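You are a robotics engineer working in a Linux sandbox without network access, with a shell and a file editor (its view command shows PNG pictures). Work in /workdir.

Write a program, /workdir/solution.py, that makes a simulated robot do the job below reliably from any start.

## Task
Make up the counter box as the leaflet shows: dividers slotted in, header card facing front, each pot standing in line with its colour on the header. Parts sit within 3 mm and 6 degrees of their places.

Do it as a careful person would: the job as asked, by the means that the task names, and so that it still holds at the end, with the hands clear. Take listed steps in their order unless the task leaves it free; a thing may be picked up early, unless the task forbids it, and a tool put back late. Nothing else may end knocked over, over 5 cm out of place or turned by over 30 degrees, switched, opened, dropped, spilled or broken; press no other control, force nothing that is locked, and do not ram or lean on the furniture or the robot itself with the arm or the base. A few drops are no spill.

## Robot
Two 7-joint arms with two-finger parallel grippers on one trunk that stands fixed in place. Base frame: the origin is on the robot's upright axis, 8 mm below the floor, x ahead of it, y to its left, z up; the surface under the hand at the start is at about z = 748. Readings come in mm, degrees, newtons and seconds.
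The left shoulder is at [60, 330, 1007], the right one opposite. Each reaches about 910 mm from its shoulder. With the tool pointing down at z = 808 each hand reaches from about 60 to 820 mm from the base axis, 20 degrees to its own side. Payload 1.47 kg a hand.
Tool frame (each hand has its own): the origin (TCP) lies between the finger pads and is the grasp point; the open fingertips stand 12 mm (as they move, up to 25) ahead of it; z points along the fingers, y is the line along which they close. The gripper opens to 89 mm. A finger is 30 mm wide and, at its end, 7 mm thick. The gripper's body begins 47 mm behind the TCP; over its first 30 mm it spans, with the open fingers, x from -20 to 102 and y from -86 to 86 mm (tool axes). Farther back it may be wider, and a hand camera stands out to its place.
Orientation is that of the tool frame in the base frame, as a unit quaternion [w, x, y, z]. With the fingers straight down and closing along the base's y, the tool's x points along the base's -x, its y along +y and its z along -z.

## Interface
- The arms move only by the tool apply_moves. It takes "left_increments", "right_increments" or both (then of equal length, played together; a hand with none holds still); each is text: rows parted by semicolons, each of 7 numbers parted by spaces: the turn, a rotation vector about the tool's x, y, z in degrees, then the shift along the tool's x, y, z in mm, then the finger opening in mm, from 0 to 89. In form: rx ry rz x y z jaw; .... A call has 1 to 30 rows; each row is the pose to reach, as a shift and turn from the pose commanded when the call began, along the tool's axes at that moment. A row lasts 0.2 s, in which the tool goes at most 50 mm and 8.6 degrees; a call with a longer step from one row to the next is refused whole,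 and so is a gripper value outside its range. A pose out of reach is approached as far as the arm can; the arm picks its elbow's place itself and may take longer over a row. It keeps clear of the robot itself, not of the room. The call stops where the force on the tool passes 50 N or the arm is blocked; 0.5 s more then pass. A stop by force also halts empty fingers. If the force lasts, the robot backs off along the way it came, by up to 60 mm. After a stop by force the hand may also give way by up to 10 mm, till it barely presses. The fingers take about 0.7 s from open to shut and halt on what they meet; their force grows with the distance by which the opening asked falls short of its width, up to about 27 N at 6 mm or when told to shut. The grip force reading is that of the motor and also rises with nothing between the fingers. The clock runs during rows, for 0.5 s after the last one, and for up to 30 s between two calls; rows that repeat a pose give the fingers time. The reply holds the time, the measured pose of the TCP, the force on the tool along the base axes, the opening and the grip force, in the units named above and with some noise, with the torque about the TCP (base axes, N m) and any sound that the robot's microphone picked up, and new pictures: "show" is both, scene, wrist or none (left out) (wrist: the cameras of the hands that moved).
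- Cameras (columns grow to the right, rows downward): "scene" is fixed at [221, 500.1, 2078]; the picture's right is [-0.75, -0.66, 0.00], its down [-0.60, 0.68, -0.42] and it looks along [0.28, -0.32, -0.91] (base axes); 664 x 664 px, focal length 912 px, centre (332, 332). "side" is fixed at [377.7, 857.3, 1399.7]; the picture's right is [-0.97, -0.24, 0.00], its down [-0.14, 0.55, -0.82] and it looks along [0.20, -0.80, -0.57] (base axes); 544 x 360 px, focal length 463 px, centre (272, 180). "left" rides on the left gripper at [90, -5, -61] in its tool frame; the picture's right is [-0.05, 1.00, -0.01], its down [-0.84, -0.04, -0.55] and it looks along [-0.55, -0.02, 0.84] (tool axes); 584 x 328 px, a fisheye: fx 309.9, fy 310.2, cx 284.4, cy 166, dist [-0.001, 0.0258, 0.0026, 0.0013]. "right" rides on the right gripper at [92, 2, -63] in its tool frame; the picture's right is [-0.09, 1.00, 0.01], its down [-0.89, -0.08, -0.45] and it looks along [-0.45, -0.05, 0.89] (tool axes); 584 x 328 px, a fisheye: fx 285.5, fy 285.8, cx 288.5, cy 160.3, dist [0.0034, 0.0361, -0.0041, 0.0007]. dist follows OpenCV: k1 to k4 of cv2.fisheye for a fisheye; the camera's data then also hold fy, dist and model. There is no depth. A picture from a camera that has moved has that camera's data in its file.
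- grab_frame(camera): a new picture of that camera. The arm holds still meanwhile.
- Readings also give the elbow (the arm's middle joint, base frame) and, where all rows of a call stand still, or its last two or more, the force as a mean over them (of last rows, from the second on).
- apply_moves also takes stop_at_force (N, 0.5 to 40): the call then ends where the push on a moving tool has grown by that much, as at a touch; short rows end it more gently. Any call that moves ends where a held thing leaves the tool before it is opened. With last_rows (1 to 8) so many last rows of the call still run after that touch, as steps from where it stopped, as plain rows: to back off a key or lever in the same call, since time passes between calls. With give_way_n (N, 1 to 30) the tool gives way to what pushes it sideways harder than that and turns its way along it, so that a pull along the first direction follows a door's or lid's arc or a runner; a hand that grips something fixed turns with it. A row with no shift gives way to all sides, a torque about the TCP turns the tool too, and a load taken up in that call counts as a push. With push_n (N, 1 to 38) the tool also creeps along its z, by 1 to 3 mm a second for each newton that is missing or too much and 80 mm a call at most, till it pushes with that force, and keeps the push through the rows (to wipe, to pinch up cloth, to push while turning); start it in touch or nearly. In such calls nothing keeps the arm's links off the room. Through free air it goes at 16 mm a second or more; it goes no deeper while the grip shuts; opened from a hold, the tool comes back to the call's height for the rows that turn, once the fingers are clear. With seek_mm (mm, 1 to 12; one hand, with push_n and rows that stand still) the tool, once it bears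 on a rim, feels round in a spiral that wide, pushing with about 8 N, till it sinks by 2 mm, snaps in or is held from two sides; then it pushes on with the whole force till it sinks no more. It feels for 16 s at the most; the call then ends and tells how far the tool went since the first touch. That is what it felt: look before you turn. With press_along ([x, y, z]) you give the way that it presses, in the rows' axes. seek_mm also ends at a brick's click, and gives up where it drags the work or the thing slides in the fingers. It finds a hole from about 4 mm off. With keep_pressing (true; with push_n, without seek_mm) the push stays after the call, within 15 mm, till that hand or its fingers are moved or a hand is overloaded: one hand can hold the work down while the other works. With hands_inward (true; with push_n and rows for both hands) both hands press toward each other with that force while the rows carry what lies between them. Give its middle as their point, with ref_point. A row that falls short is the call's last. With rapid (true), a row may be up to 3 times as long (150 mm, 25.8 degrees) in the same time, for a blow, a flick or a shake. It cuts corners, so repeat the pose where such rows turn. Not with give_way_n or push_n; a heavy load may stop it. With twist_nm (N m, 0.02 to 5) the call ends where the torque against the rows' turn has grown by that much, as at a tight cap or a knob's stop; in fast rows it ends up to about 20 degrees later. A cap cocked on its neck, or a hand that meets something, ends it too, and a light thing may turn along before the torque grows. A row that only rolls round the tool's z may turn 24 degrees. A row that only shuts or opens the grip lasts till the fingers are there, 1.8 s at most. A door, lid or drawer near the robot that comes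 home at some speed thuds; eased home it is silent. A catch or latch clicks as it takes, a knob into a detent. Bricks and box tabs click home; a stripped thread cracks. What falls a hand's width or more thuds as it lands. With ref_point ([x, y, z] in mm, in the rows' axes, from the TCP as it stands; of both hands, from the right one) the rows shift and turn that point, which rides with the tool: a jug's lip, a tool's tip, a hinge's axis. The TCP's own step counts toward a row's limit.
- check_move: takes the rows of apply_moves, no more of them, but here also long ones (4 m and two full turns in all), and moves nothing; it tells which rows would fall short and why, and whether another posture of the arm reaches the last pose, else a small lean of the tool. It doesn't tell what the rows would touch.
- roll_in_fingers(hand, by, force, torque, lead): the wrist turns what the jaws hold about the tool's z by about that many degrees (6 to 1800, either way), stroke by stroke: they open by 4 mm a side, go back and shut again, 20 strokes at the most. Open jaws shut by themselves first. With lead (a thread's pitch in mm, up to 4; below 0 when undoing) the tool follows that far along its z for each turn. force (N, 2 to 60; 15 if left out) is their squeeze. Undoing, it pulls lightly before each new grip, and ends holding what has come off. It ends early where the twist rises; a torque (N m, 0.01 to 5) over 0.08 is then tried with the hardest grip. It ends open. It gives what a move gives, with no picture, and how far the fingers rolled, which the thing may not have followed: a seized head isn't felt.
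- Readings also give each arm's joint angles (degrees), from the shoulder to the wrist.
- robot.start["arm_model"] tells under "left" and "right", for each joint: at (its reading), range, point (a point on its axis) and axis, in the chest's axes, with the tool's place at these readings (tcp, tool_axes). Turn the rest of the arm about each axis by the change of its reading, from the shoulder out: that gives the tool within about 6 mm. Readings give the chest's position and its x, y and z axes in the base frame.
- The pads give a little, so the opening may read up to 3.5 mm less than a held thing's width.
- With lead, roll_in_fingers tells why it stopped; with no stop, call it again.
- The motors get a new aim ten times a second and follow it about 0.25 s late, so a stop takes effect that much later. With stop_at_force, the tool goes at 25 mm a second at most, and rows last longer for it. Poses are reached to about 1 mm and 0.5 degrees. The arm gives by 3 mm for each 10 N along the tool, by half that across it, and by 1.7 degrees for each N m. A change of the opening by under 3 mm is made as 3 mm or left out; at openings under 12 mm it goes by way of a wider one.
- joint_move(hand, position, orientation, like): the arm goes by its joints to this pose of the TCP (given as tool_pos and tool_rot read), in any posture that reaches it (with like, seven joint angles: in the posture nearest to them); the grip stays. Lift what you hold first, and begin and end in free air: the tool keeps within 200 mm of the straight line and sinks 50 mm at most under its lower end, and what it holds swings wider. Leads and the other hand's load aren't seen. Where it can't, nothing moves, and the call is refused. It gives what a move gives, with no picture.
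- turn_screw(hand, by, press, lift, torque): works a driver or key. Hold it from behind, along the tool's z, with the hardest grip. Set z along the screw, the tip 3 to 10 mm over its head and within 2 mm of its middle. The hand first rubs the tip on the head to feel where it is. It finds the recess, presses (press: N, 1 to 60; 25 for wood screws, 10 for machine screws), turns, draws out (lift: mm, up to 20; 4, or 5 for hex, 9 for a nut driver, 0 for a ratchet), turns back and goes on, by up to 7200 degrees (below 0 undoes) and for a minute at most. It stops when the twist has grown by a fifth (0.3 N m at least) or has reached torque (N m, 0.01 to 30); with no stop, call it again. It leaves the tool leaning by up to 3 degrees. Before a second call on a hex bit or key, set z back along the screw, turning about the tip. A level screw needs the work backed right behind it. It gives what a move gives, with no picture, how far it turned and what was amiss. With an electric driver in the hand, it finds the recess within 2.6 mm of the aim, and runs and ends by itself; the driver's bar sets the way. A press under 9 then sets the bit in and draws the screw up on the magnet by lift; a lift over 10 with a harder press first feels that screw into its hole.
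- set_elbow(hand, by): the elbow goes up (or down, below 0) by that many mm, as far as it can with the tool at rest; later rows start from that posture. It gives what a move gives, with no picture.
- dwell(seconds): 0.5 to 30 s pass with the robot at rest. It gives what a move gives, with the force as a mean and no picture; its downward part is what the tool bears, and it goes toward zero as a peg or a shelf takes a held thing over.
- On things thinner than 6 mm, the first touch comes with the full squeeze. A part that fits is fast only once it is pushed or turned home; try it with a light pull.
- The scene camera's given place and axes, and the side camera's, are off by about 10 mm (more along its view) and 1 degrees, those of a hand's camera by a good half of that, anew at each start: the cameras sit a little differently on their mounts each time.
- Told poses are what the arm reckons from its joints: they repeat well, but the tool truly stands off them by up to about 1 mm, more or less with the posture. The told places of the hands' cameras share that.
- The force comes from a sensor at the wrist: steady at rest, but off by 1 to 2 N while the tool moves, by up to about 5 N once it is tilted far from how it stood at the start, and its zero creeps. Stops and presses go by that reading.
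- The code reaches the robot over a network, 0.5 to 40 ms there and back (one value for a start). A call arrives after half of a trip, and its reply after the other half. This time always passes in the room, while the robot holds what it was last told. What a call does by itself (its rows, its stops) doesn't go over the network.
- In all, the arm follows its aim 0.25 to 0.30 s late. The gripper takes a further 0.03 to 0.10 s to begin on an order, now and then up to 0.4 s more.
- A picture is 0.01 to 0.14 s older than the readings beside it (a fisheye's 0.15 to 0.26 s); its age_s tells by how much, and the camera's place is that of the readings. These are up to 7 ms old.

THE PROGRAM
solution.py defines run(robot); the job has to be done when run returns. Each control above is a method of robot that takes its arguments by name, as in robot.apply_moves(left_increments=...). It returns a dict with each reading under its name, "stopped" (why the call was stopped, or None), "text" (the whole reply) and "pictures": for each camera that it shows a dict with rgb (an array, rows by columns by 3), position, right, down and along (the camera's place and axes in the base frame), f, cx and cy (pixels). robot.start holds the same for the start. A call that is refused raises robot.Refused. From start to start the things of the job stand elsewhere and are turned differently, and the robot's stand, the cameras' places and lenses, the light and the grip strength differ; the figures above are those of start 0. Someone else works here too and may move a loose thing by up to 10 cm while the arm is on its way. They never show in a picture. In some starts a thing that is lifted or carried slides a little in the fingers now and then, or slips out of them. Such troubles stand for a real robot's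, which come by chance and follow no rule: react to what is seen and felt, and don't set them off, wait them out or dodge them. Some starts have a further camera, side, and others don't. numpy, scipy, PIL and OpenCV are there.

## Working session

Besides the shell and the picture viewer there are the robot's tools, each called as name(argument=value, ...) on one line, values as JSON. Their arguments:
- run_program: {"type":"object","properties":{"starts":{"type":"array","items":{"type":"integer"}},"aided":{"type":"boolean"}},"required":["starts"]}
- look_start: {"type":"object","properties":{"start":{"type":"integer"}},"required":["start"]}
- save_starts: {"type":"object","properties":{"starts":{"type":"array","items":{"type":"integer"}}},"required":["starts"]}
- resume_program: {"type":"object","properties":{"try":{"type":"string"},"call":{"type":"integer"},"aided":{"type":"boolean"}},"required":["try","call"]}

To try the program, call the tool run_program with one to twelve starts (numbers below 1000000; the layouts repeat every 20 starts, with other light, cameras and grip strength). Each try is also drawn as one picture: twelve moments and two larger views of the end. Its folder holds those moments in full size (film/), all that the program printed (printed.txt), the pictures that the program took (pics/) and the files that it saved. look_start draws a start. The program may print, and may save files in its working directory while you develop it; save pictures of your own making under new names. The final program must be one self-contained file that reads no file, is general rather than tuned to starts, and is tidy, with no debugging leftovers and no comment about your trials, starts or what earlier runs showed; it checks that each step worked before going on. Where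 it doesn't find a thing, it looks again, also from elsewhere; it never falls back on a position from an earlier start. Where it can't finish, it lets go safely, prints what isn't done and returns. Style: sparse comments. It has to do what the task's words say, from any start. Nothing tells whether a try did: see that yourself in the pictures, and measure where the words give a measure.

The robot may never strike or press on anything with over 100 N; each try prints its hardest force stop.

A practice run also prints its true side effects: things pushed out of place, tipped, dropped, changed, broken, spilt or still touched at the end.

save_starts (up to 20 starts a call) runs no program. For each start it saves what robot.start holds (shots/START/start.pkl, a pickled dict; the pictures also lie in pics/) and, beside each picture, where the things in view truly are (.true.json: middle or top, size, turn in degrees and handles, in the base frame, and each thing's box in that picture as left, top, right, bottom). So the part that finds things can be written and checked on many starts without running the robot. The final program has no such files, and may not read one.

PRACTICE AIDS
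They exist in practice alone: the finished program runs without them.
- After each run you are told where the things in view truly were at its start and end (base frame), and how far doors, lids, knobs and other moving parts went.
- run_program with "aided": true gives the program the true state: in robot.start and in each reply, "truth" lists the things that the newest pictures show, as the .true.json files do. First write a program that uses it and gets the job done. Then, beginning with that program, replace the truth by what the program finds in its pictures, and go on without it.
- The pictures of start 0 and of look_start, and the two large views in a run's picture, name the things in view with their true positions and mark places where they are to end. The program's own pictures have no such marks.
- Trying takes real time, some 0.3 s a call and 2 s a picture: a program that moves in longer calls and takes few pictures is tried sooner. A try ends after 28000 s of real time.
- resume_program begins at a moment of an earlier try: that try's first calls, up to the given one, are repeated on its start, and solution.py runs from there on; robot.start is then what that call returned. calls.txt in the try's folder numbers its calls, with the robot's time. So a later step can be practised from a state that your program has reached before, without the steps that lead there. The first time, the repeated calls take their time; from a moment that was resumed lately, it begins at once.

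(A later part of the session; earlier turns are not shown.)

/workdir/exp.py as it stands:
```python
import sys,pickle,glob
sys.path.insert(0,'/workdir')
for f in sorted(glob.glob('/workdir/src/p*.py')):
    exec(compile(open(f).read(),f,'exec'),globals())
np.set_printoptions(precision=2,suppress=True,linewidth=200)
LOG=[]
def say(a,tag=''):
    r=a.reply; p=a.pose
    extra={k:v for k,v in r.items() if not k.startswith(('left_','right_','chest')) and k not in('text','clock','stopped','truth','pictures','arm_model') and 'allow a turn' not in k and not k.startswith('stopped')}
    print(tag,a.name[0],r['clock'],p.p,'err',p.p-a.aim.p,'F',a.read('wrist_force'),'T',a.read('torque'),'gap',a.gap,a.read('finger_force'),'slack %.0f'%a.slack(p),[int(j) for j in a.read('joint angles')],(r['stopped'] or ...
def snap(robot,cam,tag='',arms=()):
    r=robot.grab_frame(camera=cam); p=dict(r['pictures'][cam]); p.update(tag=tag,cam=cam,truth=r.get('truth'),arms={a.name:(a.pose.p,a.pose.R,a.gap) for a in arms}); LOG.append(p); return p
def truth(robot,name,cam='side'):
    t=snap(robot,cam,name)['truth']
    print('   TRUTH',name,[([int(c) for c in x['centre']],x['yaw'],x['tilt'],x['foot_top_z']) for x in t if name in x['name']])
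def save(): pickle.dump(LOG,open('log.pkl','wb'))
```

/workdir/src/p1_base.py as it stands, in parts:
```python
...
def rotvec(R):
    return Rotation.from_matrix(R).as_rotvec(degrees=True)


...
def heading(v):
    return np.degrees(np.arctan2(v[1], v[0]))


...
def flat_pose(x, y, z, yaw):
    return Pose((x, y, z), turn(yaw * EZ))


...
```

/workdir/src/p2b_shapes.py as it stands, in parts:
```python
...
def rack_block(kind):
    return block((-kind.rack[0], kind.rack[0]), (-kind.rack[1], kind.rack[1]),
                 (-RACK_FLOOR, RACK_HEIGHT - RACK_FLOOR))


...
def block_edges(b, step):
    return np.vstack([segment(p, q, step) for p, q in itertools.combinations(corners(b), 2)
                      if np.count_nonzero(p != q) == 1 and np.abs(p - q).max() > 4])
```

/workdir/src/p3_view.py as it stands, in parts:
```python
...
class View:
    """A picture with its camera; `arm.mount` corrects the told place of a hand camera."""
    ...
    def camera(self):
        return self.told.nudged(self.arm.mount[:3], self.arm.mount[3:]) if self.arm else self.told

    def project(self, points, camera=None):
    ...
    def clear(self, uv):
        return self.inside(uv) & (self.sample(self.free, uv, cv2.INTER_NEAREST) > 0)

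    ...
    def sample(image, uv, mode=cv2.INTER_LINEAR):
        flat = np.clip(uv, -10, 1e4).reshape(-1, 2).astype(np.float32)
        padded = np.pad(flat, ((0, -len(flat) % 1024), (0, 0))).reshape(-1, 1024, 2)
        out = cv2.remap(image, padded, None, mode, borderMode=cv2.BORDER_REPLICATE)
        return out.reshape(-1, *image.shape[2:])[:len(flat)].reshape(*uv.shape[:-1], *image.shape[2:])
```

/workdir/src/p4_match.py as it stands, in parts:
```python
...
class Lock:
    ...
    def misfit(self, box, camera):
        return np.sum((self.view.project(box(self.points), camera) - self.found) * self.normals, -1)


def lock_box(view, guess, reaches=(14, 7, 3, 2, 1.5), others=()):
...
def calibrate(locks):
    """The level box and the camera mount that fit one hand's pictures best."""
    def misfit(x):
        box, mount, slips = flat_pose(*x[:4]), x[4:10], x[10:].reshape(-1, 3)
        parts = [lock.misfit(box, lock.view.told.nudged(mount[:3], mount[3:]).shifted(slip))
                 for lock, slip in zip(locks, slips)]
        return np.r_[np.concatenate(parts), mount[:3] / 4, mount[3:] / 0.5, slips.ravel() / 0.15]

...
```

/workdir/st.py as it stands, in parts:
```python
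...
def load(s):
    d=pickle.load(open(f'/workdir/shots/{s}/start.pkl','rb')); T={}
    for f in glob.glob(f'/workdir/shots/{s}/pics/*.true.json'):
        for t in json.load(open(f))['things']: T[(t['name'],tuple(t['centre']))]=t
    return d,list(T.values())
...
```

View /workdir/tmp/a.png

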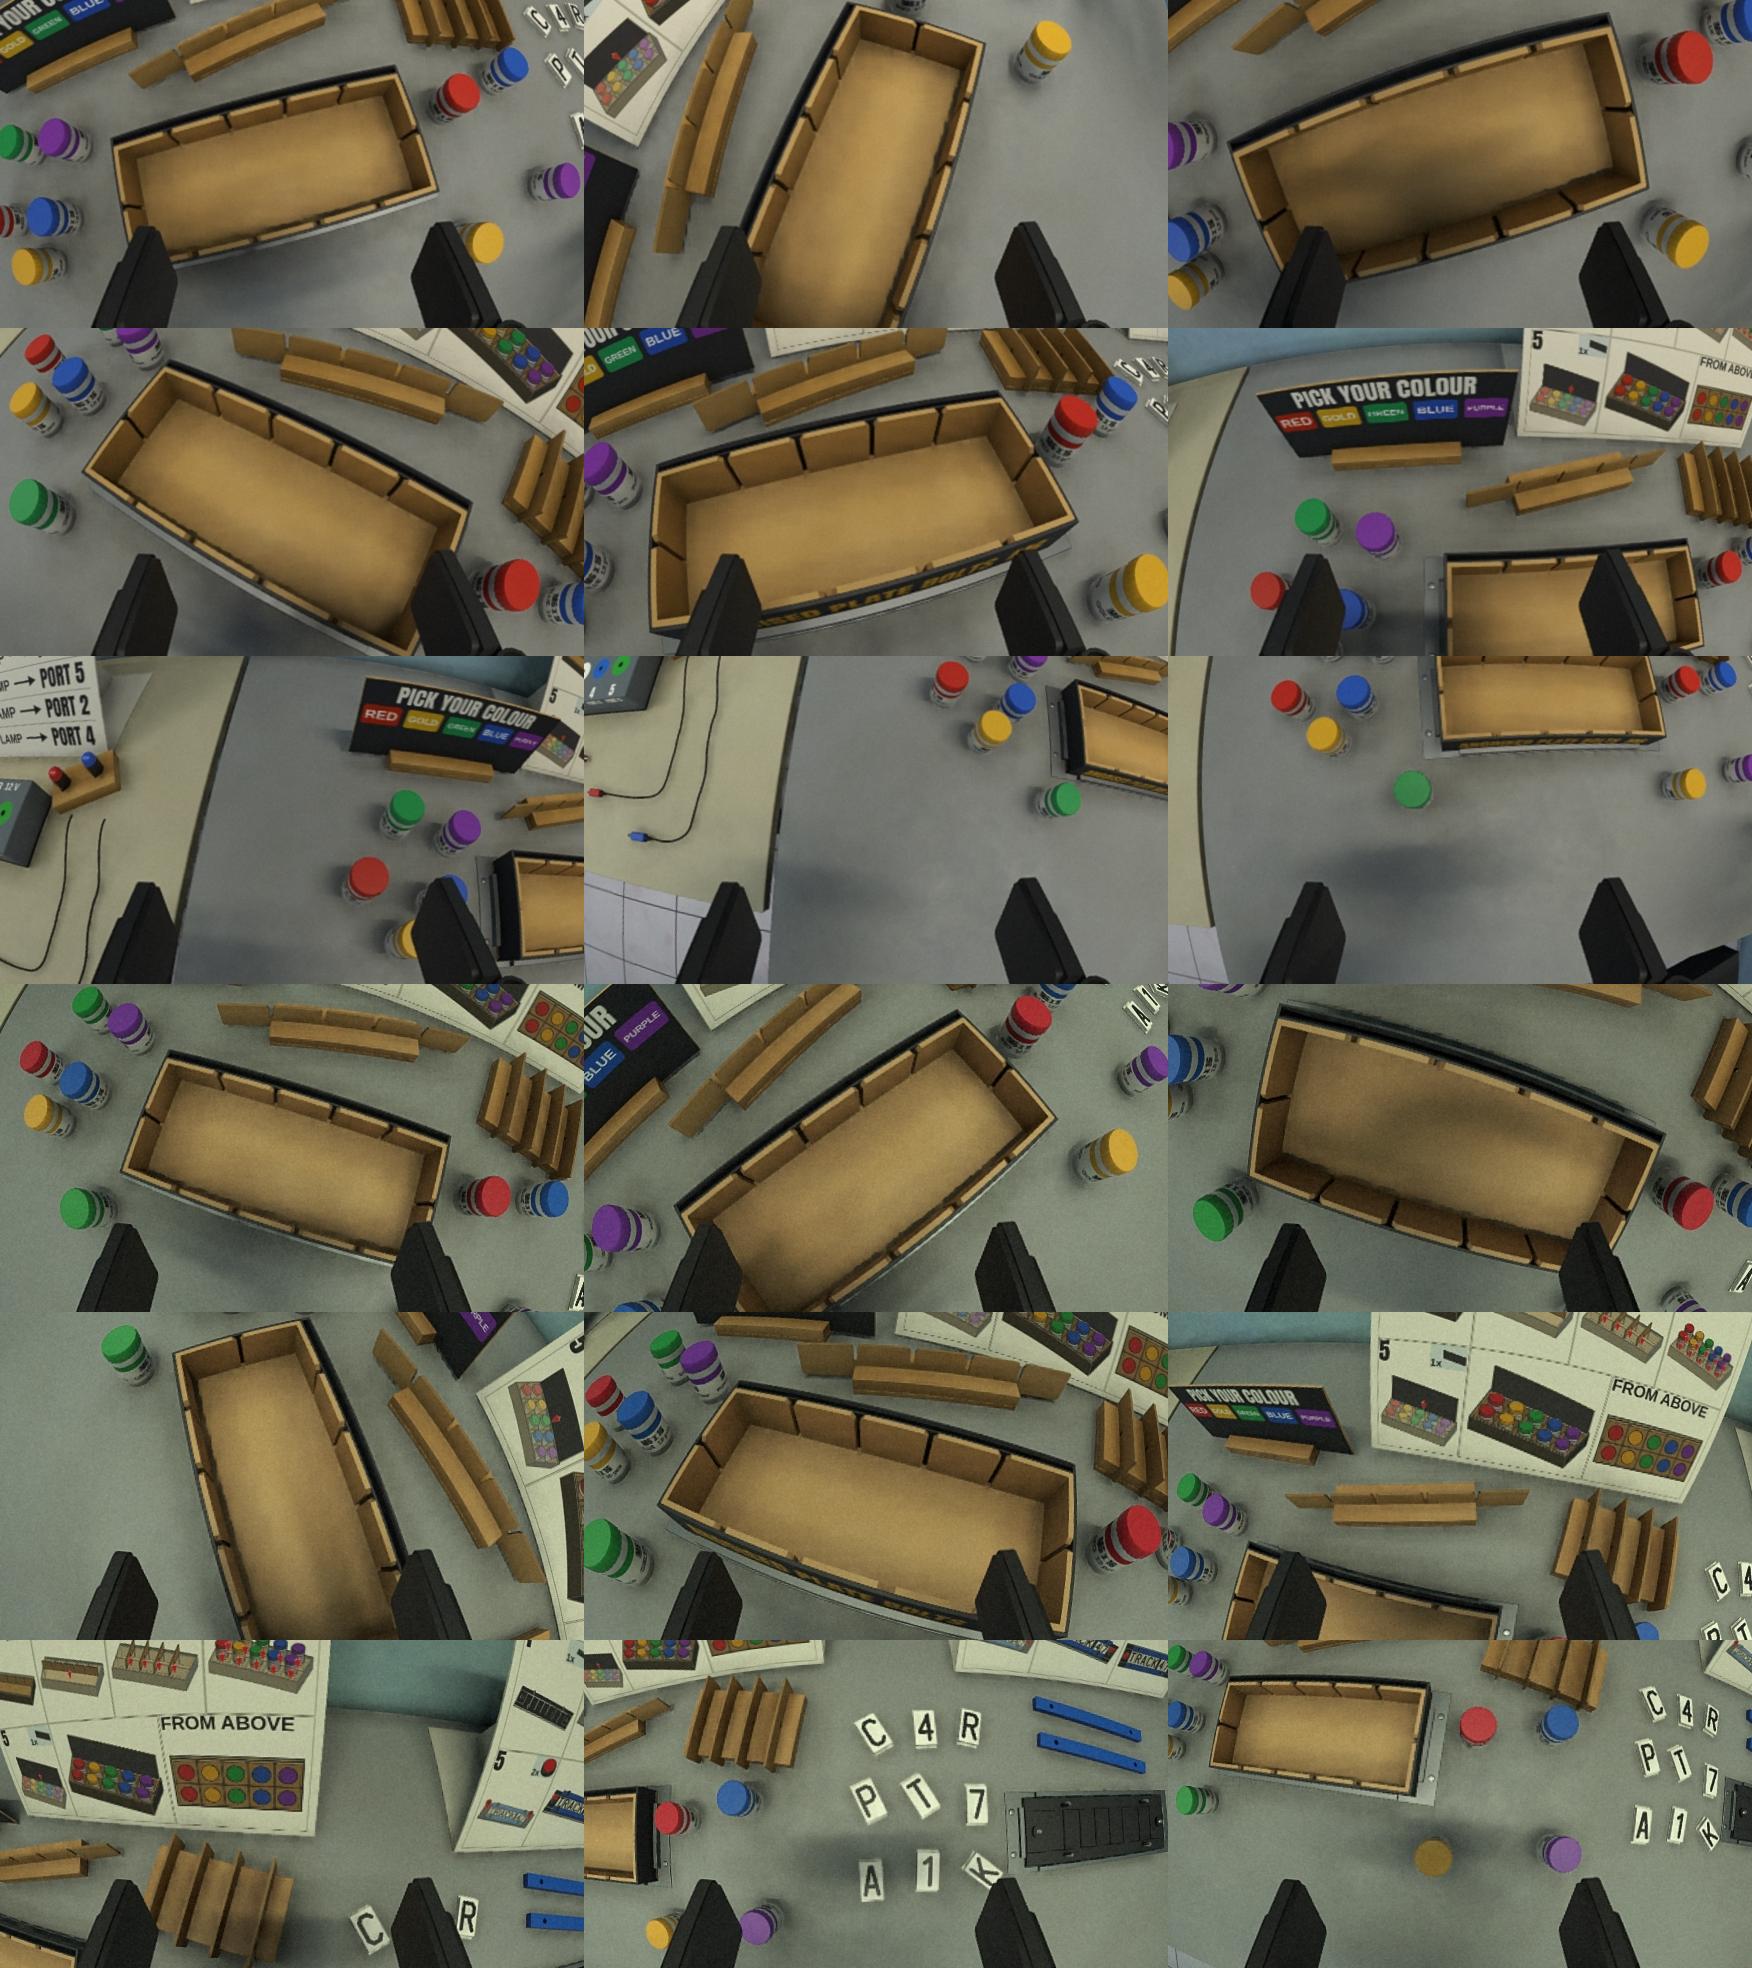

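```bash
cd /workdir && cat > lg.py <<'EOF'
from st import *
import time,types
class FR:
    def __init__(s,d): s.start=d
def load_log(run):
    L=pickle.load(open(f'/workdir/runs/{run}/log.pkl','rb')); meta=L[-1]; rb=FR(meta['start'])
    arms={h:Arm(rb,h) for h in('left','right')}
    V=[]
    for p in L[:-1]:
        if p['cam'] in arms:
            a=arms[p['cam']]; pp,R,g=p['arms'][a.name]; q=Rotation.from_matrix(R).as_quat()
            a.reply={f'{a.name}_tool_pos':pp,f'{a.name}_tool_rot':[q[3],*q[:3]],f'{a.name}_finger_gap':g}
            v=View(p,a)
        else: v=View(p)
        v.tag=p['tag']; v.cam=p['cam']; v.log=p; V.append(v)
    return V,arms,meta
def draw(v,pts,scale=2,col=(255,0,255),im=None,uv=False):
    if im is None: im=cv2.resize(v.rgb[...,::-1].astype(np.uint8),None,fx=scale,fy=scale,interpolation=cv2.INTER_CUBIC)
    for u in (pts if uv else v.project(pts)):
        if np.abs(u).max()<2000: cv2.circle(im,tuple(np.rint(((u+.5)*scale-.5)*16).astype(int)),14,col,-1,cv2.LINE_AA,4)
    return im
def sheet(ims,n=2,name='tmp/a.png'):
    h=max(i.shape[0] for i in ims); w=max(i.shape[1] for i in ims)
    ims=[np.pad(i,((0,h-i.shape[0]),(0,w-i.shape[1]),(0,0))) for i in ims]; ims+=[ims[0]*0]*(-len(ims)%n)
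    cv2.imwrite('/workdir/'+name,np.vstack([np.hstack(ims[i:i+n]) for i in range(0,len(ims),n)]))
EOF
cat > t3.py <<'EOF'
from lg import *
for run in sys.argv[1:]:
    V,arms,meta=load_log(run); g=flat_pose(*meta['box'][0],meta['box'][1]); print(run,g.p,g.yaw)
    for h,a in arms.items():
        guess=g; locks=[]
        for v in V:
            if v.cam==h and v.tag=='cal':
                t=time.time(); l=lock_box(v,guess)
                if l is None: print('  none'); continue
                r=l.misfit(l.box,v.camera)
                print('  ',l.box.p,rotvec(l.box.R),len(l.points),r.std().round(2),round(time.time()-t,2)); locks.append(l)
                guess=flat_pose(*l.box.p,l.box.yaw)
        t=time.time(); box,a.mount=calibrate(locks); print(h,box.p,round(box.yaw,2),a.mount,round(time.time()-t,2))
        for l in locks:
            k=lock_box(l.view,box,(2,1.5)); d=box.inv()@k.box; print('      ',d.p,rotvec(d.R),len(k.points))
EOF
python t3.py 008_start0 008_start14
```

```text
008_start0 [617.   80.  793.3] -2.0
   [610.64  87.96 800.89] [-0.13  0.12 -4.29] 130 0.2 0.03
   [613.62  87.82 800.18] [-0.22  0.18 -4.27] 94 0.16 0.03
   [612.31  87.41 801.53] [-0.17 -0.35 -4.31] 120 0.21 0.03
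   [608.75  85.41 800.65] [ 0.08  0.11 -4.32] 113 0.23 0.03
   [609.64  88.19 800.1 ] [-0.09 -0.07 -4.28] 132 0.19 0.03
left [611.96  84.95 797.41] -4.24 [ 2.68 -1.77  3.71 -0.09 -0.05 -0.03] 0.03
       [-0.1   0.18  0.01] [-0.07  0.27 -0.  ] 130
       [ 0.14 -0.13 -0.47] [-0.08  0.2   0.02] 93
       [ 0.04 -0.02  0.16] [-0.09 -0.26 -0.04] 120
       [ 0.09  0.03 -0.02] [ 0.03  0.18 -0.03] 113
       [0.02 0.07 0.12] [-0.04 -0.    0.03] 132
   [615.5   89.54 796.56] [ 0.17  0.33 -4.29] 138 0.18 0.03
   [618.55  84.   797.48] [ 0.19  0.22 -4.22] 126 0.18 0.03
   [614.99  89.91 794.34] [ 0.17  0.03 -4.41] 129 0.16 0.03
   [609.22  91.32 797.74] [ 0.17  0.32 -4.21] 152 0.21 0.03
   [615.34  89.8  798.43] [ 0.3   0.42 -4.15] 128 0.18 0.03
right [611.21  84.39 796.81] -4.08 [ 3.42  5.77 -1.3   0.01  0.15 -0.22] 0.04
       [ 0.02 -0.59 -0.22] [-0.01  0.25 -0.03] 138
       [ 0.25 -0.03  0.18] [-0.01  0.28  0.03] 126
       [-0.08  0.13  0.13] [ 0.09 -0.01 -0.08] 129
       [0.05 0.15 0.45] [0.12 0.09 0.05] 152
       [ 0.07 -0.02 -0.46] [0.08 0.3  0.03] 127
008_start14 [ 629.  -211.   793.3] -12.0
   [ 630.74 -202.97  800.53] [  0.05   0.   -11.52] 128 0.2 0.04
   [ 629.55 -206.13  800.11] [ -0.12   0.09 -11.54] 94 0.2 0.03
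   [ 631.93 -204.35  799.51] [  0.08  -0.44 -11.51] 125 0.19 0.03
   [ 627.79 -201.8   800.74] [  0.14  -0.03 -11.62] 119 0.23 0.03
   [ 628.57 -202.06  801.14] [ -0.08  -0.09 -11.55] 135 0.22 0.03
left [ 627.13 -204.21  794.85] -11.7 [ 1.94  3.01  5.11 -0.11  0.13  0.14] 0.03
       [ 0.2   0.23 -0.05] [-0.03  0.12  0.02] 128
       [-0.09 -0.37 -0.6 ] [-0.04  0.22  0.01] 94
       [-0.03 -0.09  0.24] [ 0.02 -0.27  0.08] 126
       [-0.04 -0.32 -0.1 ] [ 0.02  0.02 -0.09] 119
       [0.07 0.3  0.13] [-0.08  0.02 -0.03] 135
   [ 622.27 -206.79  799.18] [ -0.9   -0.13 -11.56] 122 0.23 0.03
   [ 621.32 -202.49  797.74] [ -0.81   0.75 -11.59] 105 0.21 0.03
   [ 623.45 -206.46  798.7 ] [ -1.02  -0.5  -11.24] 116 0.23 0.03
   [ 624.58 -210.18  795.3 ] [ -0.45  -0.5  -11.66] 107 0.2 0.03
   [ 620.01 -208.81  796.14] [ -1.07   0.13 -12.12] 130 0.21 0.03
right [ 625.71 -205.78  792.84] -12.49 [ 1.36 -3.54  5.42 -0.02 -0.73  1.01] 0.04
       [0.42 1.46 1.65] [-0.    0.09  0.07] 121
       [-0.4   0.57  0.54] [-0.11  0.07  0.11] 105
       [-0.48  0.51 -0.25] [-0.53 -0.47  0.08] 115
       [-0.04  0.48 -1.81] [-0.11  0.34  0.04] 107
       [ 0.18 -1.31  0.38] [-0.    0.38 -0.15] 130
```

```bash
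cd /workdir && cat > t4.py <<'EOF'
from lg import *
V,arms,meta=load_log('008_start0'); g=flat_pose(*meta['box'][0],meta['box'][1])
for h,a in arms.items():
    a.box,a.mount=calibrate([lock_box(v,g) for v in V if v.cam==h and v.tag=='cal'])
# short rack from run 007 close-up
L=pickle.load(open('runs/007_start0/log.pkl','rb'))
a=arms['right']; ims=[]
for tag in('over','potlift'):
    p=[p for p in L if p['tag']==tag][0]; pp,R,gp=p['arms']['right']; q=Rotation.from_matrix(R).as_quat()
    a.reply={'right_tool_pos':pp,'right_tool_rot':[q[3],*q[:3]],'right_finger_gap':gp}; v=View(p,a)
    rack=flat_pose(727,-178,754,0)
    e=block_edges(rack_block(SHORT),5)[:,:3]; im=draw(v,rack(e),3)
    for k in range(4):
        im=draw(v,(rack@flat_pose(0,36*(k-1.5),0,0))(block_edges(SHORT.block,5)[:,:3]),3,(0,255,0),im)
    ims.append(im[:800,700:1500])
v=[v for v in V if v.cam=='left' and v.tag=='sur'][0]
hd=flat_pose(815,257,754,-106); lg=flat_pose(744,78,754,95)
im=draw(v,hd(block_edges(HEADER.block,6)[:,:3]),3); im=draw(v,hd(block_edges(rack_block(HEADER),6)[:,:3]),3,(0,255,0),im)
im=draw(v,lg(block_edges(LONG.block,6)[:,:3]),3,(255,0,0),im); im=draw(v,lg(block_edges(rack_block(LONG),6)[:,:3]),3,(0,255,0),im)
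cv2.imwrite('tmp/a.png',np.vstack([np.hstack(ims),im[100:750,:1600]]))
EOF
python t4.py
```

```text
(no output)
```

View /workdir/tmp/a.png

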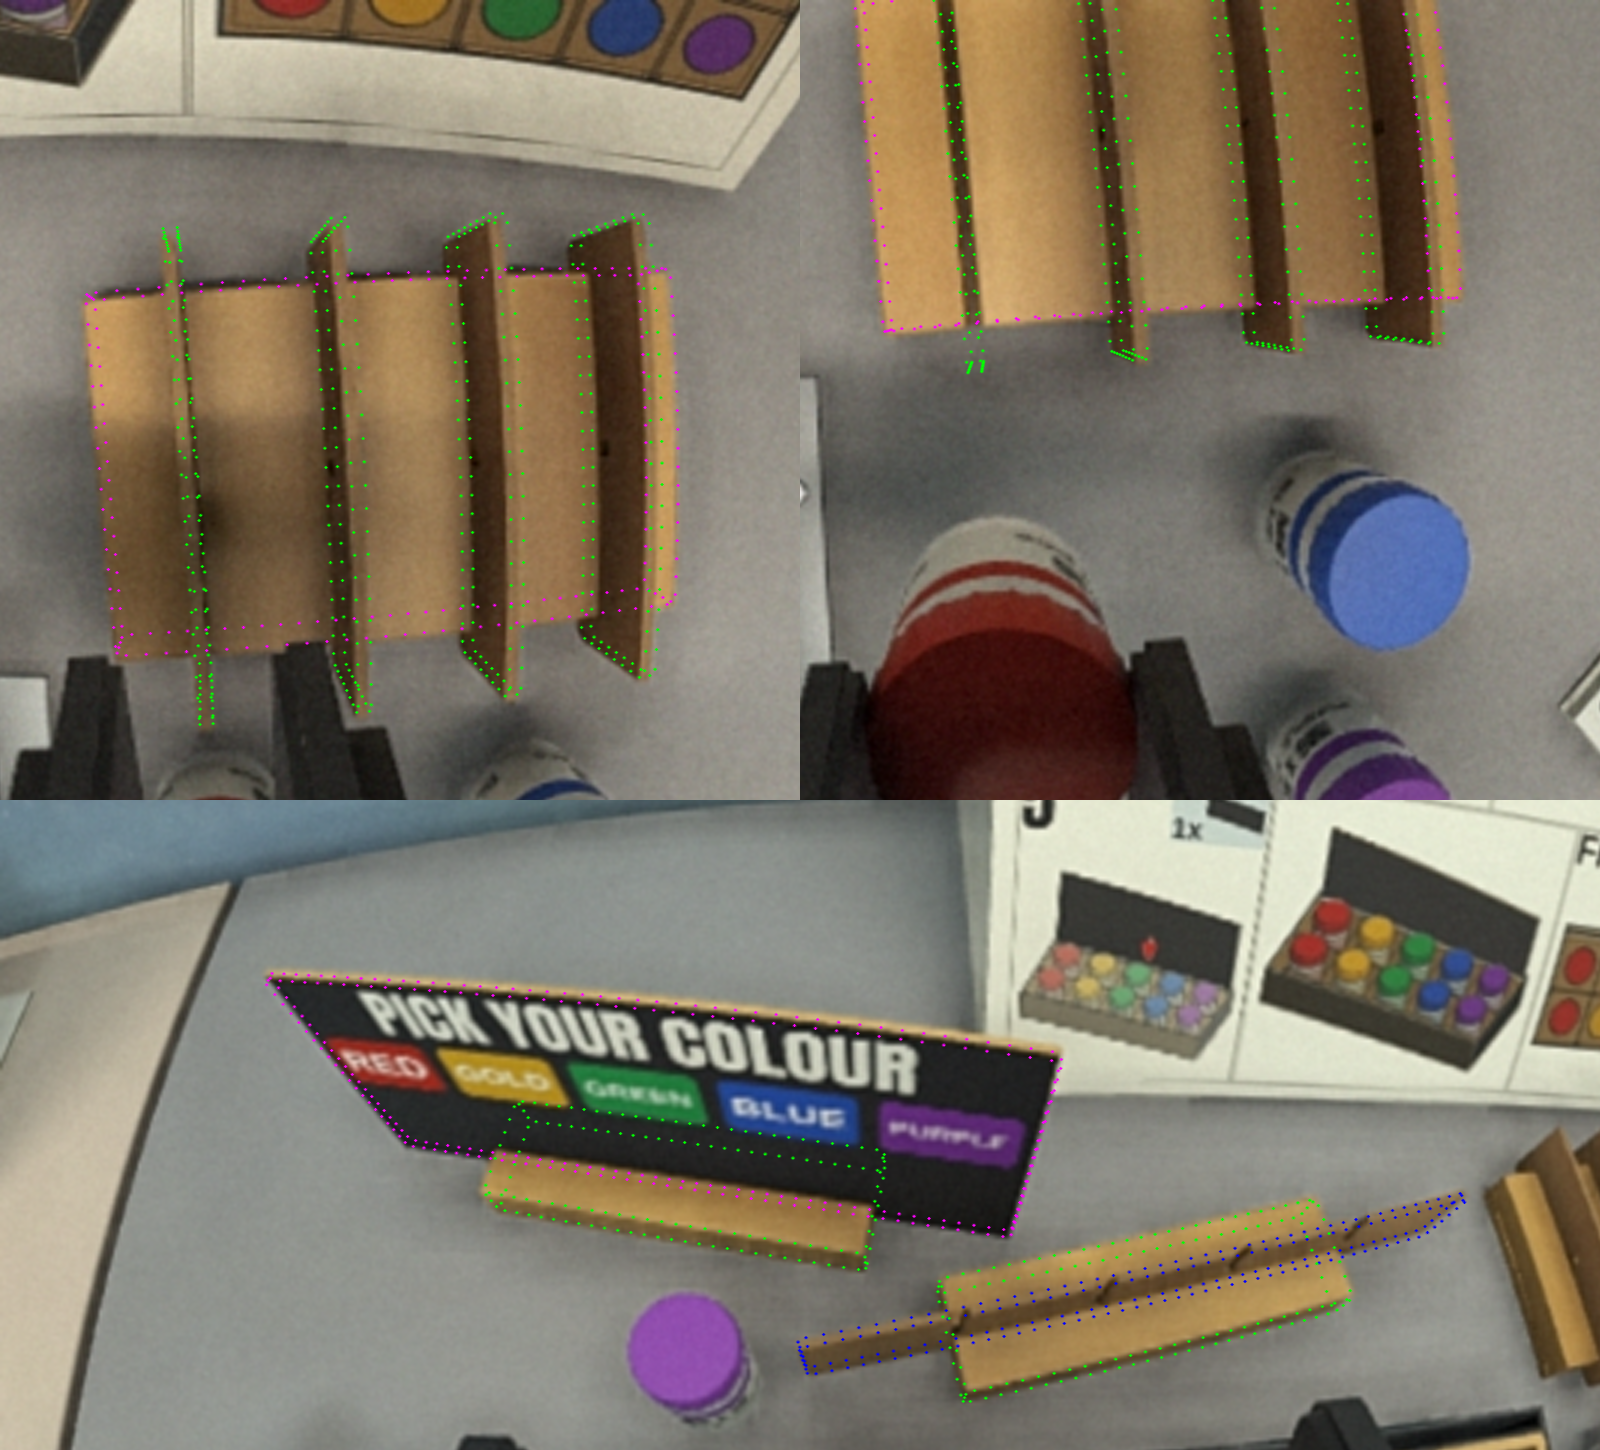

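```bash
cd /workdir && cat > t5.py <<'EOF'
from lg import *
ims=[]
for run in ('008_start0','008_start14'):
  V,arms,meta=load_log(run); g=flat_pose(*meta['box'][0],meta['box'][1])
  for h,a in arms.items():
    a.box,a.mount=calibrate([lock_box(v,g) for v in V if v.cam==h and v.tag=='cal'])
  for v in V:
    if v.cam!='left': continue
    for t in v.log['truth']:
        if 'pot' not in t['name']: continue
        c=np.array(t['centre'],float); d=v.camera.p-c; el=np.degrees(np.arctan2(d[2],np.hypot(*d[:2])))
        if np.linalg.norm(d)>290 or el>52 or not v.clear(v.project(c+np.array([[0,0,-29],[0,0,40]]))).all(): continue
        az=heading(d); A,Z=np.meshgrid(np.radians(az+np.linspace(-70,70,100)),np.arange(66,-4,-0.2))
        P=np.stack([c[0]+19*np.cos(A),c[1]+19*np.sin(A),c[2]-29+Z+0.7],-1)
        im=np.ascontiguousarray(v.sample(v.rgb,v.project(P),cv2.INTER_CUBIC)[...,::-1].clip(0,255).astype(np.uint8))
        for z in range(0,61,5): cv2.line(im,(0,int((66-z)*5)),(12 if z%10 else 25,int((66-z)*5)),(0,255,255))
        ims.append(im)
sheet(ims[:16],16)
EOF
python t5.py
```

```text
(no output)
```

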